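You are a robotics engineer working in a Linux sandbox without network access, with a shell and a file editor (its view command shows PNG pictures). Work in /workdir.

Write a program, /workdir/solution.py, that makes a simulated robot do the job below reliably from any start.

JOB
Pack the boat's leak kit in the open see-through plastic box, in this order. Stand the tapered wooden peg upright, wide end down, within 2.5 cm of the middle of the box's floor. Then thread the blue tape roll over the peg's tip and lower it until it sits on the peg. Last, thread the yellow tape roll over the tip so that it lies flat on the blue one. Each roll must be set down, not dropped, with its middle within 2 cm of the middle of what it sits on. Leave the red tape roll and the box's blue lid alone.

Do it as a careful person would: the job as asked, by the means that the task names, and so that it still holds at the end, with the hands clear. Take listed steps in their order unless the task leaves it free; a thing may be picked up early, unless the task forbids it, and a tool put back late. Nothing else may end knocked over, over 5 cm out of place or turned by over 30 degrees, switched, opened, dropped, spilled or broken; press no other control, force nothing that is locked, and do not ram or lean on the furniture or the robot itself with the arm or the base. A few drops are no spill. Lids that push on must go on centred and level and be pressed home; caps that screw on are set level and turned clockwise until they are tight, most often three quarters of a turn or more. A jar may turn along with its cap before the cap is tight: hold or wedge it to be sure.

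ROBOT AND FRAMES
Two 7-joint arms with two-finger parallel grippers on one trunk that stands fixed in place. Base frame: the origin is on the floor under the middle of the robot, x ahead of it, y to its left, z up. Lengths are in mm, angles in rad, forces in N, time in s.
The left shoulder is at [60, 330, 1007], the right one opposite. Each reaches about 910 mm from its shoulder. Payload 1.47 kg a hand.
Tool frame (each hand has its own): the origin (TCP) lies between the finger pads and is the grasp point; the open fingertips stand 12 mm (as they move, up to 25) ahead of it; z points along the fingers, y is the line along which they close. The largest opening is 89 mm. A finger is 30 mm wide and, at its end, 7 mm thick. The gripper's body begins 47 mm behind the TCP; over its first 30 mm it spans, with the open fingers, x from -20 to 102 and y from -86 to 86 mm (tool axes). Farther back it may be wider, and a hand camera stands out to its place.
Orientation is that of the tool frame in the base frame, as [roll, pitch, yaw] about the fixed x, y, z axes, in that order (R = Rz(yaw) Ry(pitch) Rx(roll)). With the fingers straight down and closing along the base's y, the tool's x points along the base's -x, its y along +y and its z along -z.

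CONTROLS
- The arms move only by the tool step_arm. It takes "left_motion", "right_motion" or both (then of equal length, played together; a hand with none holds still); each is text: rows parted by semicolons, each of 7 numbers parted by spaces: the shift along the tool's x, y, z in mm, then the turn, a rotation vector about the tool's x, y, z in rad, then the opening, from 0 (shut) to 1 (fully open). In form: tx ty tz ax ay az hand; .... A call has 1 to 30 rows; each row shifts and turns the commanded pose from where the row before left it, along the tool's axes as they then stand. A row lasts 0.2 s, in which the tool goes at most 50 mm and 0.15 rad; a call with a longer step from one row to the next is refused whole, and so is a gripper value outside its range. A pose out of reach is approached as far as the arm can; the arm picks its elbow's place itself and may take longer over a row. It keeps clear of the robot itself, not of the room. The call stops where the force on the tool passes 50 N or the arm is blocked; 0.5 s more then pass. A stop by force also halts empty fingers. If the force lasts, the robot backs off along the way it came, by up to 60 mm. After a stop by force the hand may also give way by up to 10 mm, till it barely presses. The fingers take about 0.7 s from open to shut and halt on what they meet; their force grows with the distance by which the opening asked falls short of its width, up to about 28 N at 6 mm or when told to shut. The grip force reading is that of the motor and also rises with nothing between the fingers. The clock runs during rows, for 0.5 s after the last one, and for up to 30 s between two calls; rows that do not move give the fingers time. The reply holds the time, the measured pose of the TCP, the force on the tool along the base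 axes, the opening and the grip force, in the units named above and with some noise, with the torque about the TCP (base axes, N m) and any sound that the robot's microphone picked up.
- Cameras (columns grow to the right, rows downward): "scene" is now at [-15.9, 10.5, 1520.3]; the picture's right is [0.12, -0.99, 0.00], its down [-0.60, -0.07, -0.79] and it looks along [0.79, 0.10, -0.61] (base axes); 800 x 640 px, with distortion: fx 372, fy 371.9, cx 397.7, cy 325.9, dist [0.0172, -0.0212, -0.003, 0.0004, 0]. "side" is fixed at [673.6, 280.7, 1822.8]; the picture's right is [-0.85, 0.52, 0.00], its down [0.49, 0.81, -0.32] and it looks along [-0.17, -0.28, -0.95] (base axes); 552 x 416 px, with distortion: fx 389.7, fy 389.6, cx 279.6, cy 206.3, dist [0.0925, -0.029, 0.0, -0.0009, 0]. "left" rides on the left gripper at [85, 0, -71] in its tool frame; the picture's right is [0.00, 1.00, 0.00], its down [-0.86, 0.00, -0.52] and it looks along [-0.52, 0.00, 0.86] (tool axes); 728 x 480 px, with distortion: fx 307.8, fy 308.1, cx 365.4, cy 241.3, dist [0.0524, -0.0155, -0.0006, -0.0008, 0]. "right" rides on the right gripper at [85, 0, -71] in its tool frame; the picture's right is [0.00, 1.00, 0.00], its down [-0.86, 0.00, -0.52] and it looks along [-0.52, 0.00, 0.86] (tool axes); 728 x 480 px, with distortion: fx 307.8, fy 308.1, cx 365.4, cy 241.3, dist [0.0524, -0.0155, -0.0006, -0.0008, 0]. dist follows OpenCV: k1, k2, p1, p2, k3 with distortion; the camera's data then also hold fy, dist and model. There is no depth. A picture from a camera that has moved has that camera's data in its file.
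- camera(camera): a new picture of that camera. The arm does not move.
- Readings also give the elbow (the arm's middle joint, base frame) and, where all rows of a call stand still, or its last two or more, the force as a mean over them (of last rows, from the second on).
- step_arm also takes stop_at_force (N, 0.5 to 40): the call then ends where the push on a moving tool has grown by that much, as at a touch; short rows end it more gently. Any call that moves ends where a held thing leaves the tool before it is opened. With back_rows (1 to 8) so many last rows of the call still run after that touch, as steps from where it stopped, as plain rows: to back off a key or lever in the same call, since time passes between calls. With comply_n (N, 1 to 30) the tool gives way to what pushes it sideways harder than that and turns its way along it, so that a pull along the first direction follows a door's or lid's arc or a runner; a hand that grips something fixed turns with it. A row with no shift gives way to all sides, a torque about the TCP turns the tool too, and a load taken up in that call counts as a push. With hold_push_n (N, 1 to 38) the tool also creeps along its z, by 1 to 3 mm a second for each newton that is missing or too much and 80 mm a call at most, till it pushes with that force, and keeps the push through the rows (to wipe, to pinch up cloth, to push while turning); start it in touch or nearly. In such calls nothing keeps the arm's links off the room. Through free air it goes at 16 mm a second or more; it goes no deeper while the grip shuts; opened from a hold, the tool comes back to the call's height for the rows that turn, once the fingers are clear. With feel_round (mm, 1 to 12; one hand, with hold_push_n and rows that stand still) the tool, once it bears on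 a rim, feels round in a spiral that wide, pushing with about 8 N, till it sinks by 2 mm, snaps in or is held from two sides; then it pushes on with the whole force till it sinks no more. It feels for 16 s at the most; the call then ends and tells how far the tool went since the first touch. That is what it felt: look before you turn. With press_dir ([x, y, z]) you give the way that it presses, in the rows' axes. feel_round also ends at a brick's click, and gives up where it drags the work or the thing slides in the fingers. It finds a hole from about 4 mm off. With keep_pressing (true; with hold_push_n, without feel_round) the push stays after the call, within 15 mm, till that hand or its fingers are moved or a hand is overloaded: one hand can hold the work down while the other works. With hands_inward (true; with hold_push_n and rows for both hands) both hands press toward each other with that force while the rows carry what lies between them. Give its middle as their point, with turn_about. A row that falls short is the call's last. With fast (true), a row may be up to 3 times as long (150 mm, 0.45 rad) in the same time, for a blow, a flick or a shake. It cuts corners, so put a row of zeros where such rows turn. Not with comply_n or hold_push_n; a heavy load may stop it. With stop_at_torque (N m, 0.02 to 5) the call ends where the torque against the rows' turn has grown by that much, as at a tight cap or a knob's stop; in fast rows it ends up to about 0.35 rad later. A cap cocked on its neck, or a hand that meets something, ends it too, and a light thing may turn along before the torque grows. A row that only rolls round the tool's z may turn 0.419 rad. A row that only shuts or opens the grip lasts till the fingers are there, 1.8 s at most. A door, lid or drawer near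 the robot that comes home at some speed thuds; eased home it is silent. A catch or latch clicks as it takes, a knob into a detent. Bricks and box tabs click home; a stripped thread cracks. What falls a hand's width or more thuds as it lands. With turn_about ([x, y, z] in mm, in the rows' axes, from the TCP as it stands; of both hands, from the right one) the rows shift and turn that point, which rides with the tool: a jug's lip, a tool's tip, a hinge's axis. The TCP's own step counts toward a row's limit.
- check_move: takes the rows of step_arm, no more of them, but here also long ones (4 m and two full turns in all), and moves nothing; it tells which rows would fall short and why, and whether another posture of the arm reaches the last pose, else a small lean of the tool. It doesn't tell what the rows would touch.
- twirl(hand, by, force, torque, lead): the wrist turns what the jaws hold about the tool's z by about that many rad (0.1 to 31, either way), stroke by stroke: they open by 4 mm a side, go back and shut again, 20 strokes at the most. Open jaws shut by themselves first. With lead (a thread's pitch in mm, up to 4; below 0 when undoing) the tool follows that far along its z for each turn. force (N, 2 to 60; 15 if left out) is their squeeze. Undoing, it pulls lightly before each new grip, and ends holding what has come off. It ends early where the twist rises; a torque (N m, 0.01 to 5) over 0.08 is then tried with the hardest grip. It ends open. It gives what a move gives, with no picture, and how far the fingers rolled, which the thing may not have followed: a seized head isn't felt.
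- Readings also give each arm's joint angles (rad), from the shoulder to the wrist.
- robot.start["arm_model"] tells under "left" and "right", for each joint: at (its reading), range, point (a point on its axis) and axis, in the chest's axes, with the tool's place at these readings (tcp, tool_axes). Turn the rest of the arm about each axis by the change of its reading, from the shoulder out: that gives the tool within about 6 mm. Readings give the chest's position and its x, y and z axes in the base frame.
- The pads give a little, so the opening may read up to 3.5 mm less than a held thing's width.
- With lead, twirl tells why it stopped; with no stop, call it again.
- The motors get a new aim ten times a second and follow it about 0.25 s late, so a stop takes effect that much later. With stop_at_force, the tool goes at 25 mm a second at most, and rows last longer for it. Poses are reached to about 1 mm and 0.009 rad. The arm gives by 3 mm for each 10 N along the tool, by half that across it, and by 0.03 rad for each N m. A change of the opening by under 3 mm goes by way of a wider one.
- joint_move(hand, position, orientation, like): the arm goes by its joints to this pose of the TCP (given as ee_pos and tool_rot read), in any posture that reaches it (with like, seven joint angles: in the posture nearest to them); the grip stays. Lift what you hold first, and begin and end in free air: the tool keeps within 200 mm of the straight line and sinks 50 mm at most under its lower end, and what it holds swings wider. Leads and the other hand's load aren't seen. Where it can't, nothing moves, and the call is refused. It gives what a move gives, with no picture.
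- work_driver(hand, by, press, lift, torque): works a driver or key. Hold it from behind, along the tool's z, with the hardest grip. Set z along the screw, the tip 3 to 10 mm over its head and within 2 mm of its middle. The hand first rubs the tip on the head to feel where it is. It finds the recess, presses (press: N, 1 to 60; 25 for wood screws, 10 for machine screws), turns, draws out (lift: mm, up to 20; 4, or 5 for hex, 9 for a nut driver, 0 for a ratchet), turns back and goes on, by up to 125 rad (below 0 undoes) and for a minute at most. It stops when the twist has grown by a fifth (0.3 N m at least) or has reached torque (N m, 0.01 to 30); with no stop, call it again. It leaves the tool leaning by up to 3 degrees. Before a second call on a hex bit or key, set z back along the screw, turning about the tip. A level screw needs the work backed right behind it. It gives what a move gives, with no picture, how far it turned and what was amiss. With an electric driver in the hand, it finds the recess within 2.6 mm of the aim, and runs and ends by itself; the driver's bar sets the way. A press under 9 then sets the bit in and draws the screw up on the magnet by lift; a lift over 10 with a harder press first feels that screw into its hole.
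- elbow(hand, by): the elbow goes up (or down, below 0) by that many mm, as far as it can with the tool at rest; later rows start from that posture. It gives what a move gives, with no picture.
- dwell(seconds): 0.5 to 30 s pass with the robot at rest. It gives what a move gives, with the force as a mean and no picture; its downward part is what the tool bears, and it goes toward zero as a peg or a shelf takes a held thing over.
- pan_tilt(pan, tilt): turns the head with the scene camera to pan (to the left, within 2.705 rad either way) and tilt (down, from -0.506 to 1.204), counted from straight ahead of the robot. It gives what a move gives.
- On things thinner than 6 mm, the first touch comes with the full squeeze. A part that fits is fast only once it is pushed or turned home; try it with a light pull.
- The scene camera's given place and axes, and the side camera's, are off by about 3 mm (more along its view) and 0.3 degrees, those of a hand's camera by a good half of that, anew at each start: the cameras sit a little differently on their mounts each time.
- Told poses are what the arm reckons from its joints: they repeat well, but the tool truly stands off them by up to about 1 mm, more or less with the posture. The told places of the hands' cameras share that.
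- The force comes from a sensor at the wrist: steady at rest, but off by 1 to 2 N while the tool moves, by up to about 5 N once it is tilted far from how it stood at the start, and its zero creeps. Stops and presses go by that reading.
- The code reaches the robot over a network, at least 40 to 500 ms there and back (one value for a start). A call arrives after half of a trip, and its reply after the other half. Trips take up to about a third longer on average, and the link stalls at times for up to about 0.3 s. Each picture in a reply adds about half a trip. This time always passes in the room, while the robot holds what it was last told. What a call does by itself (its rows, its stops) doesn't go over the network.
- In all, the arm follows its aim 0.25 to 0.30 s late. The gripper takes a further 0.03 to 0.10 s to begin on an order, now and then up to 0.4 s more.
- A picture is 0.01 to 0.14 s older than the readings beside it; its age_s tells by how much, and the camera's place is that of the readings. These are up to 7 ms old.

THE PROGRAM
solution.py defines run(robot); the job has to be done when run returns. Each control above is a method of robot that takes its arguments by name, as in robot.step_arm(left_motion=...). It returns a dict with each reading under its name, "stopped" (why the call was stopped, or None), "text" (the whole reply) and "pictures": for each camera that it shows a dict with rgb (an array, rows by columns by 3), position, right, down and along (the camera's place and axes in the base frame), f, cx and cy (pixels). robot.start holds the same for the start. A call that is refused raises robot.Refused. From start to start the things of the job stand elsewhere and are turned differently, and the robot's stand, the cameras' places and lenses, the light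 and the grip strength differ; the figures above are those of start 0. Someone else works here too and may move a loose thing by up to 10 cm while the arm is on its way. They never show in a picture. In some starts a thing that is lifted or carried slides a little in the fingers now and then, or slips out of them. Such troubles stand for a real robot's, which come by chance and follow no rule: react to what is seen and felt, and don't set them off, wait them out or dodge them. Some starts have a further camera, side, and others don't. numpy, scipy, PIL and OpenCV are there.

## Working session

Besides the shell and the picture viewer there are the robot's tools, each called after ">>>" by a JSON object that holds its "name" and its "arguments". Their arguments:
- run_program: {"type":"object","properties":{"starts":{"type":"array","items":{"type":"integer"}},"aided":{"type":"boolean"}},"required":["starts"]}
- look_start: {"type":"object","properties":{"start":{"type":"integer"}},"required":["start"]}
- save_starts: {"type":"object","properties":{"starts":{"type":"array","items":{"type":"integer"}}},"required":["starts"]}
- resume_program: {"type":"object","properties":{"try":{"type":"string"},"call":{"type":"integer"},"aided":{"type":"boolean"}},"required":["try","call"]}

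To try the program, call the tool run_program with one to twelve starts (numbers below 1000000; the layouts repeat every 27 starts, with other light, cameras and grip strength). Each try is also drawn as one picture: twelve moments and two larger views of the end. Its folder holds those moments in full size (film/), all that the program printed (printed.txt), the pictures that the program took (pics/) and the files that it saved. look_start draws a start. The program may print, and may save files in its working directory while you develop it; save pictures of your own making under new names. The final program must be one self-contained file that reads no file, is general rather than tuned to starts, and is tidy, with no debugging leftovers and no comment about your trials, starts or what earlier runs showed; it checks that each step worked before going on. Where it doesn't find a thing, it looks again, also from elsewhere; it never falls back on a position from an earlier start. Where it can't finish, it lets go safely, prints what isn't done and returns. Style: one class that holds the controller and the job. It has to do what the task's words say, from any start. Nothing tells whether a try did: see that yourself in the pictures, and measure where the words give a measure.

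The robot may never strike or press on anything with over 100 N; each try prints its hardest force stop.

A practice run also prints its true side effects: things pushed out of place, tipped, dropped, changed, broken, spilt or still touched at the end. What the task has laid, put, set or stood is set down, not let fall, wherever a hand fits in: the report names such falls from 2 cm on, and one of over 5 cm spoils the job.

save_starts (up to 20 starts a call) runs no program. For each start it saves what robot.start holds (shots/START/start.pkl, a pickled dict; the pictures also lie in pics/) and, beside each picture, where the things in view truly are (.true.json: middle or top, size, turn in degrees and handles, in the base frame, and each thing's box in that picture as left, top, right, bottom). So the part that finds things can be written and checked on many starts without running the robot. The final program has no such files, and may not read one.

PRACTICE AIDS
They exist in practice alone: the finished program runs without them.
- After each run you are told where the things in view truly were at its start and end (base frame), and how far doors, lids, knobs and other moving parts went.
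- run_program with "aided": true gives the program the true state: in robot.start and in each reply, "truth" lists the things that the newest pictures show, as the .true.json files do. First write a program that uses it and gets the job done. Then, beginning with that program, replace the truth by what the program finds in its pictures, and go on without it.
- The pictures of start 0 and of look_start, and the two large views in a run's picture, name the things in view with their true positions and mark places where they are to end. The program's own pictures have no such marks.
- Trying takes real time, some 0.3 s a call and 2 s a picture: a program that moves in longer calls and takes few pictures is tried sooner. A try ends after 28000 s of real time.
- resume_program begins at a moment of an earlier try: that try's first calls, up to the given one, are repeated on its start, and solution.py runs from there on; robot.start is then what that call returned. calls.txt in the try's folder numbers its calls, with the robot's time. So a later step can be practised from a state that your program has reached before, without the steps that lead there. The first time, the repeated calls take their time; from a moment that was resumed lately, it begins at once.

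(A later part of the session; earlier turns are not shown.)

View /workdir/runs/029_start10818/film.png

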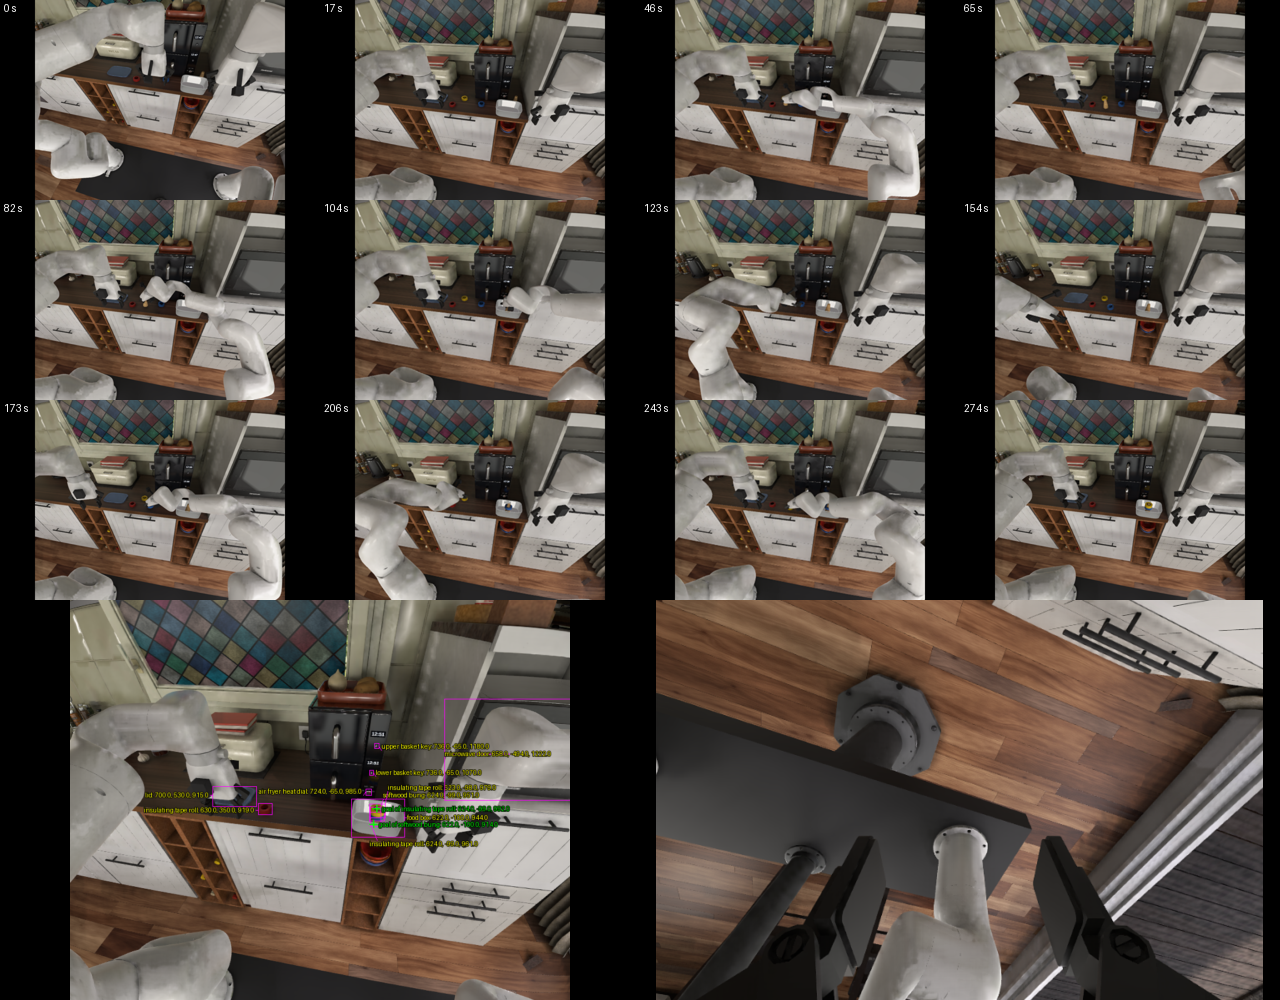

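```bash
cd /workdir && sed -n 1,420p solution.py
```

```text
"""Pack the leak kit: stand the peg in the box, then thread the blue and the yellow roll over it.

All geometry is in the counter frame, which is found in the first pictures: its origin is the
counter top's front right corner, x runs toward the wall, y to the left, z up (mm).
A pose is [x, y, z, heading, tilt, roll]: with all angles zero the fingers point down and the hand
camera is on the +x side; tilt swings the fingers forward, which brings that camera above them.
"""
from types import SimpleNamespace as Record

import cv2
import numpy as np
from scipy.ndimage import map_coordinates
from scipy.optimize import minimize
from scipy.spatial.transform import Rotation

HANDS = ("left", "right")
ORDER = ("peg", "blue", "yellow")
STEPS = {"peg": "stand the peg in the middle of the box",
         "blue": "seat the blue roll on the peg",
         "yellow": "lay the yellow roll on the blue one"}
UP = np.array([0.0, 0.0, 1.0])

# The shape of the kitchen unit, as blocks (lower and upper corner).
COUNTER_HEIGHT = 910.0
COUNTER = np.array([(-2, 0, -910), (620, 2600, 0)], np.float32)
FIXTURES = np.array([
    [(-24, 380, -500), (20, 1800, -58)],      # drawer handles
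    [(18, -600, -910), (650, -1, 580)],       # tall cabinet
    [(-24, -440, -500), (20, -165, 138)],     # its handles
    [(175, 149, 0), (530, 429, 470)],         # air fryer
    [(167, 173, 150), (176, 193, 280)],       # its keys
    [(153, 171, 63), (176, 195, 87)],         # its dial
    [(115, 312, 50), (137, 334, 154)],        # its lower handle
    [(115, 312, 131), (176, 334, 154)],
    [(115, 312, 234), (176, 334, 338)],       # its upper handle
    [(290, 700, 0), (600, 2600, 260)],        # bread bin and what stands beside it
    [(280, 685, 0), (600, 1130, 7)],          # its mat
    [(590, 0, 0), (900, 2600, 1200)],         # back wall
    [(-2000, -900, -910), (650, -620, 1200)],  # side wall
], np.float32)
# Its edges between light and dark: two ends and the direction of the light side.
EDGES = np.array([
    [(19, 228, -780), (19, 228, -110), (0, 1, 0)],
    [(33, 873, -760), (33, 873, -110), (0, -1, 0)],
    [(20, -3.5, -780), (20, -3.5, -110), (0, -1, 0)],
    [(21, -4, 30), (21, -4, 140), (0, -1, 0)],
    [(17, -595, -780), (17, -595, -250), (0, 1, 0)],
    [(17, 1195, -780), (17, 1195, -110), (0, 1, 0)],
    [(14.5, 260, -828), (14.5, 790, -828), (0, 0, 1)],
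    [(14.5, -570, -828), (14.5, -30, -828), (0, 0, 1)],
    [(-1.7, 250, -31), (-1.7, 520, -31), (0, 0, -1)],
    [(-1.7, 550, -31), (-1.7, 820, -31), (0, 0, -1)],
    [(178, 427, 250), (178, 427, 370), (0, 1, 0)],
])
CORNER_EDGES = np.array([
    [(19, 227.5, -260), (19, 227.5, -110), (0, 1, 0)],
    [(21, -4, 30), (21, -4, 130), (0, -1, 0)],
    [(0, 0, -25), (0, 0, -3), (0, -1, 0)],
    [(0, 220, -31), (0, 380, -31), (0, 0, -1)],
])

# Round things: half height, radii at the foot and the top, hole, where along the axis the pads
# take them, the width there, and the opening with which the fingers pass them.
PEG = Record(half=37.5, foot=19.3, top=9.3, hole=0.0, grip=16.0, width=30.0, opening=52.0)
ROLL = Record(half=9.0, foot=27.0, top=27.0, hole=15.5, grip=0.0, width=53.0, opening=70.0)
ROUND = {"peg": PEG, "blue": ROLL, "yellow": ROLL, "red": ROLL}
# Oblong things: half height, half length and half width at the foot and at the top.
OBLONG = {"box": Record(half=34.0, foot=(85.0, 57.0), top=(94.0, 64.5)),
          "lid": Record(half=5.0, foot=(98.0, 67.0), top=(98.0, 67.0))}
BOX_FLOOR = 4.0
SEAT = 38.0                                       # height on the peg at which it fills a roll's hole
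TAPER = np.arctan2(PEG.foot - PEG.top, 2 * PEG.half)

TILTS = np.radians(np.r_[-90:-69:10, -30:81:5, 90:131:10])    # of the hand against the held thing's axis
BEST_TILT = np.radians(45.0)                      # the camera then looks down that axis
HOVER = 70.0                                      # back along the fingers before a grasp
OUTWARD = np.array([-110.0, 0.0, 50.0])           # or, from a niche, toward the counter's front
LIFT = 20.0
LEAST_GAP = 3.0
SNUG_GAP = -3.0                                   # the balls and blocks are this much larger than life
SNUG = 9.0                                        # the fingers open that much less in a tight spot
WANTED_GAP = 25.0
BERTH = 12.0                                      # more room round an arm, for each time that it has been stopped
NIMBLE = 25.0                                     # mm per rad; well below it the arm is singular and strays
TOE = 14.0                                        # a colour cast scales sRGB values plus this much
TOUCH = 3.5                                       # N
NO_WAY = 1000.0                                   # cost of what can't be done
SETBACK = 2.5                                     # cost of a hold, for each time that hand has failed
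CENTRED = 16.0                                    # the peg is set anew if it is farther off the middle
NUDGES = ((0, 0, 0), (-4, 0, 0), (4, 0, 0), (0, 4, 0), (0, -4, 0))
LOOKOUTS = ((-20, 100, 0.0), (-40, 330, 0.0), (60, 580, -0.3), (60, 850, 0.0))    # x, y, heading


# ---------------------------------------------------------------- geometry

def unit(v):
    return v / np.linalg.norm(v, axis=-1, keepdims=True)


def wrap(angle):
    return (angle + np.pi) % (2 * np.pi) - np.pi


def level(angle):
    return np.array([np.cos(angle), np.sin(angle), 0.0])


def grid(*axes):
    return np.stack(np.meshgrid(*axes, indexing="ij"), -1).reshape(-1, len(axes)).astype(float)


def turn(angles):
    """Tool axes for [heading, tilt, roll]."""
    angles = np.asarray(angles, float)
    euler = angles.reshape(-1, 3)[:, ::-1] * (1, -1, 1) + (np.pi, 0, 0)
    return Rotation.from_euler("xyz", euler).as_matrix().reshape(angles.shape[:-1] + (3, 3))


def lean(axis):
    """The shortest turn that takes the vertical to this axis."""
    hinge = np.array([-axis[1], axis[0], 0.0])
    size = np.linalg.norm(hinge)
    return Rotation.from_rotvec(hinge * np.arctan2(size, axis[2]) / max(size, 1e-9)).as_matrix()


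def shifted(pose, by):
    by = np.asarray(by, float)
    return pose + np.concatenate([by, np.zeros_like(by)], -1)


def backed(pose, hover):
    """The pose from which a grasp is approached; hover is a length along the fingers, or a shift."""
    shift = hover if np.ndim(hover) else -hover * turn(pose[..., 3:])[..., 2]
    return shifted(pose, shift)


def apart(pose, other):
    """How much poses differ, in mm, with a turn counted at 100 mm from the TCP."""
    return abs(pose - other) @ (1, 1, 1, 100, 100, 100)


def thing_at(name, centre, axis=UP):
    """The axis is that of a round thing, or the long direction of an oblong one."""
    return Record(name=name, centre=np.array(centre, float), axis=np.array(axis, float))


def fingertip(opening):
    """How far the fingertips stand ahead of the TCP; they ride on links 55 mm long."""
    return np.sqrt(55.0 ** 2 - (opening / 2 - 9) ** 2) - 30.0


def hand_balls(opening):
    """Balls [x, y, z, radius] in the tool frame: those of the fingers, and of the rest of the hand."""
    half, tip = opening / 2, fingertip(opening)
    fingers = [(x, side * (half + 4 + back / 8), tip - back, 5)
               for side in (-1, 1) for x in (-11, 0, 11) for back in (4, 12, 21, 30)]
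    swing = np.arcsin((half - 9) / 55) + 0.35
    knuckle = (35 + 48 * np.sin(swing), 48 * np.cos(swing) - 91)
    rest = [(92, 0, -82, 21), (70, 0, -101, 9), (52, 0, -111, 10), (0, -45, -165, 14),
            (-43, 0, -92, 20), (-43, 0, -113, 20), (0, 0, -70, 26)]
    rest += [(0, 0, z, 43) for z in (-160, -190, -220, -252)]
    for side in (-1, 1):
        rest += [(x, side * (half + out), tip - back, 11) for x in (-8, 8) for out, back in ((11, 44), (25, 60))]
        rest += [(0, side * knuckle[0], knuckle[1], 11), (0, side * (knuckle[0] - 15), knuckle[1] - 13, 12),
                 (0, side * 28, -70, 28), (0, side * 20, -100, 35), (0, side * 13, -130, 39)]
    return np.array(fingers), np.array(rest)


def thing_balls(thing):
    shape = ROUND[thing.name]
    angles = np.arange(10) * np.pi / 5
    if shape.hole:
        balls = [(*level(a) * (shape.foot - 8), shape.half + 1) for a in angles]
    else:
        balls = [(*level(a) * (shape.foot - 6) + UP * (6 - shape.half), 7) for a in angles]
        balls += [(0, 0, h, 15 - h * TAPER) for h in (-18, 0, 16, 29)]
    balls = np.array(balls)
    return np.c_[thing.centre + balls[:, :3] @ lean(thing.axis).T, balls[:, 3]]


def outside(*gaps):
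    """Signed distance to a solid, from the signed distances to its bounds along right-angled axes."""
    return np.sqrt(sum(np.maximum(g, 0) ** 2 for g in gaps)) + np.minimum(np.maximum.reduce(gaps), 0)


def block_distance(points, block):
    middle, half = block.mean(0), (block[1] - block[0]) / 2
    return outside(*(abs(points[..., k] - middle[k]) - half[k] for k in range(3)))


def plan_distance(points, thing):
    """Signed distance to an oblong thing's outline, seen from above."""
    length, width = OBLONG[thing.name].top
    x, y = points[..., 0] - thing.centre[0], points[..., 1] - thing.centre[1]
    along, across = x * thing.axis[0] + y * thing.axis[1], y * thing.axis[0] - x * thing.axis[1]
    return outside(abs(along) - length + 32, abs(across) - width + 32) - 32


def thing_distance(points, thing):
    if thing.name in OBLONG:
        flat = plan_distance(points, thing)
        flat = abs(flat + 3) - 3 if thing.name == "box" else flat
        return outside(flat, points[..., 2] - 2 * OBLONG[thing.name].half)
    shape = ROUND[thing.name]
    offset = points - thing.centre
    height = offset @ thing.axis
    radius = np.sqrt(np.maximum(np.einsum("...k,...k", offset, offset) - height ** 2, 0))
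    return outside(radius - np.interp(height, (-shape.half, shape.half), (shape.foot, shape.top)),
                   abs(height) - shape.half)


def tightness(gap):
    return (np.maximum(WANTED_GAP - gap, 0) / 10) ** 2


# ---------------------------------------------------------------- the arms

def forward(arm, joints):
    """TCP, tool axes, joint points and joint axes for rows of joint angles."""
    axes, shift = np.tile(np.eye(3), (len(joints), 1, 1)), np.zeros((len(joints), 3))
    points, hinges = [], []
    for point, hinge, skew, angle in zip(arm.points, arm.hinges, arm.skews, (joints - arm.at).T):
        points.append(axes @ point + shift)
        hinges.append(axes @ hinge)
        angle = angle[:, None, None]
        axes = axes @ (np.eye(3) + np.sin(angle) * skew + (1 - np.cos(angle)) * (skew @ skew))
        shift = points[-1] - axes @ point
    return axes @ arm.tcp + shift, axes @ arm.axes, np.stack(points, 1), np.stack(hinges, 1)


def follow(arm, joints, paths):
    """Play paths of poses with the least joint motion, as the arm does.

    Gives balls round the links, and a cost for awkward or unreachable postures, for each pose.
    """
    def miss(place, aim):
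        spin = aim @ axes.transpose(0, 2, 1)
        spin = (spin - spin.transpose(0, 2, 1))[:, (2, 0, 1), (1, 2, 0)] / 2
        return np.c_[place - tcp, 300 * spin]

    def gearing():
        rates = np.concatenate([np.cross(hinges, tcp[:, None] - points), 300 * hinges], -1)
        return rates, rates.transpose(0, 2, 1) @ rates

    lowest, highest = np.minimum(arm.limits[:, 0], joints - 0.02), np.maximum(arm.limits[:, 1], joints + 0.02)
    joints = np.tile(joints, (len(paths), 1))
    tcp, axes, points, hinges = forward(arm, joints)
    rates, square = gearing()
    chains, costs = [], []
    for places, aims in zip(paths[..., :3].swapaxes(0, 1), turn(paths[..., 3:]).swapaxes(0, 1)):
        step = (rates @ np.linalg.solve(square + 30 * np.eye(6), miss(places, aims)[..., None]))[..., 0]
        step /= np.maximum(1, abs(step).max(1, keepdims=True) / 0.4)
        joints = np.clip(joints + step, lowest, highest)
        tcp, axes, points, hinges = forward(arm, joints)
        rates, square = gearing()
        short = np.linalg.norm(miss(places, aims), axis=1)
        locked = np.maximum(NIMBLE - np.sqrt(abs(np.linalg.eigvalsh(square)[:, 0])), 0)
        slack = np.minimum(joints - arm.limits[:, 0], arm.limits[:, 1] - joints)
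        sunk = np.maximum(points[:, 0, 2] + 60 - points[:, 3, 2], 0)
        costs.append(np.where(short > 6, NO_WAY + short, 0) + (sunk / 120) ** 2 + (locked / 4) ** 2
                     + ((np.maximum(0.3 - slack, 0) / 0.15) ** 2 + 60 * np.maximum(0.1 - slack, 0)).sum(1))
        chains.append(np.stack([points[:, 0], points[:, 3], points[:, 4] - 300 * arm.sense * hinges[:, 4],
                                points[:, 4], tcp - 215 * axes[..., 2], -arm.sense * hinges[:, 5]], 1))
    shoulder, elbow, forearm, wrist, neck, bulge = np.stack(chains, 1).transpose(2, 0, 1, 3)
    balls = [((shoulder + elbow) / 2, 100), (elbow, 100), ((wrist + neck) / 2, 50)]
    balls += [(wrist + (forearm - wrist) * k, 56 + 12 * k) for k in (0, 0.15, 0.3, 0.5, 0.7, 0.9)]
    balls += [(wrist + (forearm - wrist) * k + out * bulge, 46) for k, out in ((0, 52), (0.13, 50), (0.26, 38))]
    return np.stack([np.insert(at, 3, radius, -1) for at, radius in balls], -2), np.stack(costs, 1)


def carried(balls, poses):
    """Balls of the tool frame, at each of the poses."""
    at = poses[..., None, :3] + balls[:, :3] @ turn(poses[..., 3:]).swapaxes(-1, -2)
    return np.concatenate([at, np.broadcast_to(balls[:, 3:], at.shape[:-1] + (1,))], -1)


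def spread(corners, count):
    """That many poses along each leg of paths given by their corners."""
    share = np.arange(1, count + 1)[:, None] / count
    legs = corners[:, :-1, None] + np.diff(corners, axis=1)[:, :, None] * share
    return legs.reshape(len(corners), -1, 6)


# ---------------------------------------------------------------- pictures

def project(view, points):
    local = (points - view.position) @ view.axes
    depth = np.maximum(local[..., 2], 1.0)
    x, y = local[..., 0] / depth, local[..., 1] / depth
    k1, k2, p1, p2, k3 = view.dist
    r2 = np.minimum(x * x + y * y, 2.5)
    gain, cross = 1 + r2 * (k1 + r2 * (k2 + r2 * k3)), np.clip(2 * (p1 * y + p2 * x), -0.1, 0.1)
    return np.stack([x * (gain + cross) + p2 * r2, y * (gain + cross) + p1 * r2], -1) * view.focal + view.middle


def sight_lines(view, pixels):
    flat = (np.asarray(pixels, float).reshape(-1, 1, 2) - view.middle) / view.focal
    flat = cv2.undistortPoints(flat, np.eye(3), view.dist)[:, 0]
    return np.insert(flat, 2, 1, 1) @ view.axes.T


def on_plane(view, pixels, height):
    rays = sight_lines(view, pixels)
    return view.position + rays * (height - view.position[2]) / np.minimum(rays[:, 2:], -1e-3)


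def sample(image, pixels):
    return map_coordinates(image, (pixels[..., 1], pixels[..., 0]), order=1, mode="nearest")


def edge_contrast(views, edges, stands, reach):
    """How well the edges show, for each guess of the present frame's x, y and turn in the true one."""
    points = np.concatenate([np.linspace(a, b, 8) for a, b, _ in edges])
    axes = Rotation.from_euler("z", stands[:, 2:]).as_matrix()
    at, light = (points - np.insert(stands[:, None, :2], 2, 0, -1)) @ axes, np.repeat(edges[:, 2], 8, 0) @ axes
    total = 0
    for view in views:
        image = cv2.GaussianBlur(view.rgb[..., 2].astype(np.float32), (0, 0), reach / 1.5)
        pixels = project(view, at)
        across = reach * unit(project(view, at + light) - pixels + 1e-9)
        bright, dark = sample(image, pixels + across), sample(image, pixels - across)
        shown = ((pixels > 0) & (pixels < image.shape[::-1])).all(-1)
        total += (shown * np.clip((bright - dark) / np.percentile(image, 90), -0.2, 0.6)).mean(1)
    return total / len(views)


def colour_cast(view, grey, doubt):
    """The tint of a picture's light, colourless parts, sought within doubt of the tint at some grey points."""
    logs = np.log(cv2.blur(view.rgb.astype(np.float32), (5, 5)) + TOE)
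    tints = logs - logs[..., 1:2]
    pixels = project(view, grey[(grey - view.position) @ view.axes[:, 2] > 30]).astype(int)
    columns, rows = pixels[((pixels > 0) & (pixels < view.rgb.shape[1::-1])).all(1)].T
    cast = guess = np.median(tints[rows, columns], 0) if len(rows) > 20 else np.zeros(3, np.float32)
    tints = tints[(view.rgb.min(-1) > 70) & (view.rgb.max(-1) < 245)][::16]
    for share in (1.0, 0.7, 0.4):
        pale = np.maximum(abs(tints - guess), abs(tints - cast) / share).max(1) < doubt
        if pale.sum() > 100:
            cast = np.median(tints[pale], 0)
    return cast


def colour_votes(rgb, cast):
    """For each thing, how much each pixel has its colour, from -1 to 1."""
    balanced = (cv2.GaussianBlur(rgb.astype(np.float32), (0, 0), 0.9) + TOE) * np.exp(-cast) - TOE
    red, green, blue = np.moveaxis(np.log(balanced + 25), -1, 0)
    warm, gold = red - green, green - blue
    votes = {
        "blue": [(blue - red - 0.36) / 0.08],
        "yellow": [(gold - 0.5) / 0.08, (0.35 - warm) / 0.08],
        "red": [(warm - gold - 0.33) / 0.08],
        "peg": [(gold - 0.185) / 0.035, (gold - 0.5 * warm - 0.08) / 0.03, (0.48 - gold) / 0.06,
                np.maximum(warm - 0.09, green - 5.3) / 0.03],
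        "lid": [(blue - red - 0.12) / 0.05, (0.48 - blue + red) / 0.08, (blue - 4.2) / 0.15],
        "box": [(0.15 - abs(red - blue)) / 0.04, (0.1 - abs(warm)) / 0.03, (blue - 4.6) / 0.12],
    }
    return {name: np.clip(np.minimum.reduce(tests), -1, 1) for name, tests in votes.items()}


def rims(thing):
    """Points round a thing's foot and top, then round both ends of its hole if it has one."""
    angles = np.arange(40) * np.pi / 20
    circle = np.c_[np.cos(angles), np.sin(angles)]
    if thing.name in OBLONG:
        shape = OBLONG[thing.name]
        circle = np.sign(circle) * abs(circle) ** 0.35
        axes = np.array([thing.axis, (-thing.axis[1], thing.axis[0], 0), UP])
        sizes = (shape.foot, shape.top)
    else:
        shape = ROUND[thing.name]
        axes = lean(thing.axis).T
        sizes = (shape.foot, shape.top) + ((shape.hole, shape.hole) if shape.hole else ())
    return np.array([thing.centre + (circle * size) @ axes[:2] + axes[2] * shape.half * end
                     for size, end in zip(sizes, (-1, 1, -1, 1))])


def enclosed(sums, polygon):
    """The sum of the votes in a convex polygon, from their running sums along the rows, and its area."""
    polygon = polygon.reshape(-1, 2)
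    top = polygon[:, 1].argmin()
    x, y = np.concatenate([polygon[top:], polygon[:top + 1]]).T
    bottom = max(y.argmax(), 1)
    height = y[bottom] - y[0]
    rows = y[0] + height * (np.arange(64) + 0.5) / 64
    ends = np.sort([np.interp(rows, y[side], x[side]) for side in (np.s_[:bottom + 1], np.s_[:bottom - 1:-1])], 0)
    before, through = map_coordinates(sums, ([rows, rows], ends - 0.5), order=1, mode="nearest")
    return np.array([np.mean(through - before), np.mean(ends[1] - ends[0])]) * height


def overlap(view, thing, signed=True):
    """The votes within a thing's silhouette, and the silhouette's area."""
    rings = np.clip(project(view, rims(thing)), -3000, 3000).astype(np.float32)
    sums = (view.sums if signed else view.turnout)[thing.name]
    total = enclosed(sums, cv2.convexHull(rings[:2].reshape(-1, 2)))
    if len(rings) > 2:
        total -= enclosed(sums, rings[3 if (view.position - thing.centre) @ thing.axis > 0 else 2])
    return total


def rate(view, thing):
    """A copy with how well the view bears it out.

    match is 1 for a whole, exact silhouette, shown is the share of that which can be seen,
    and purity is 1 if all of that share has the right colour.
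    """
    thing = thing_at(thing.name, thing.centre, thing.axis)
    thing.votes, thing.area = overlap(view, thing)
    cast = overlap(view, thing, signed=False)[0]
    thing.match, thing.shown = np.array([thing.votes, cast]) / max(thing.area, 1.0)
    thing.purity = thing.votes / max(cast, 1.0)
    return thing


def fit(view, guess, rise=False, spin=False, tip=False, trust=0.0):
    """Slide a thing till its silhouette covers its colour; it may also rise, spin or tip.

    trust holds it toward the guess.
    """
    free = np.array([True, True, rise, tip, tip, spin])
    steps = np.array([5, 5, 5, 0.15, 0.15, 0.15])
    area = max(overlap(view, guess)[1], 1.0)
```

```bash
cd /workdir && python3 -m py_compile solution.py && echo compiles; grep -nE "^class |^def run|print\(" solution.py; grep -niE "trial|debug|earlier run|start [0-9]|TODO|savez|\.save\(|pickle|truth" solution.py; awk 'length>120' solution.py | wc -l; tail -60 solution.py
```

```text
compiles
438:class Packer:
1286:                    print("Trying again:", trouble)
1292:            print("Stopping:", trouble)
1298:            print("Could not clear the hands:", trouble)
1302:                print("Not done:", STEPS[name])
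1305:def run(robot):
0
            self.park(plan.hand)
        else:
            self.put_in_box(plan.hand, name)
            self.inspect(plan.hand, name)
            self.setbacks[:] = 0

    def put_back(self, hand):
        """Put the load on a free spot, best one that the other hand reaches too, or else where it was taken."""
        places = self.stopovers(self.load[hand].name, [None])
        costs = [self.holds(hand, place, HOVER, self.load[hand])[0][0]
                 + min(self.holds(HANDS[hand == "left"], place, HOVER)[0].min(), 6) for place in places]
        if min(costs, default=NO_WAY) < NO_WAY:
            self.put_aside(hand, places[np.argmin(costs)])
        else:
            self.travel(hand, self.taken[hand][0])
            self.set_down(hand, self.taken[hand][1])

    def empty_hands(self):
        """Put down whatever a hand still holds; with no way to a good spot, on what lies right below it."""
        for hand in [hand for hand in HANDS if self.load[hand]]:
            self.setbacks[HANDS.index(hand)] += 1
            try:
                self.put_back(hand)
            except RuntimeError:
                if self.load[hand] is None or self.held(hand).centre[0] < ROLL.foot:
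                    raise
                self.lower(hand, shifted(self.pose(hand), -UP * rims(self.held(hand))[..., 2].min()))
                self.let_go(hand, HOVER)

    def run(self):
        try:
            self.get_bearings()
            failures = 0
            for _ in range(24):
                try:
                    self.empty_hands()
                    self.take_step(in_doubt=failures > 0)
                    failures = 0
                except RuntimeError as trouble:
                    print("Trying again:", trouble)
                    self.setbacks[HANDS.index(self.acting)] += 1
                    failures += 1
                if failures > 6 or len(self.packed) == len(ORDER):
                    break
        except (RuntimeError, LookupError) as trouble:
            print("Stopping:", trouble)
        try:
            self.empty_hands()
            for hand in HANDS:
                self.park(hand)
        except RuntimeError as trouble:
            print("Could not clear the hands:", trouble)
        astray = self.packed and "box" in self.things and self.off_centre() > 25
        for name in ORDER:
            if name not in self.packed or (name == "peg" and astray):
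                print("Not done:", STEPS[name])


def run(robot):
    Packer(robot).run()
```

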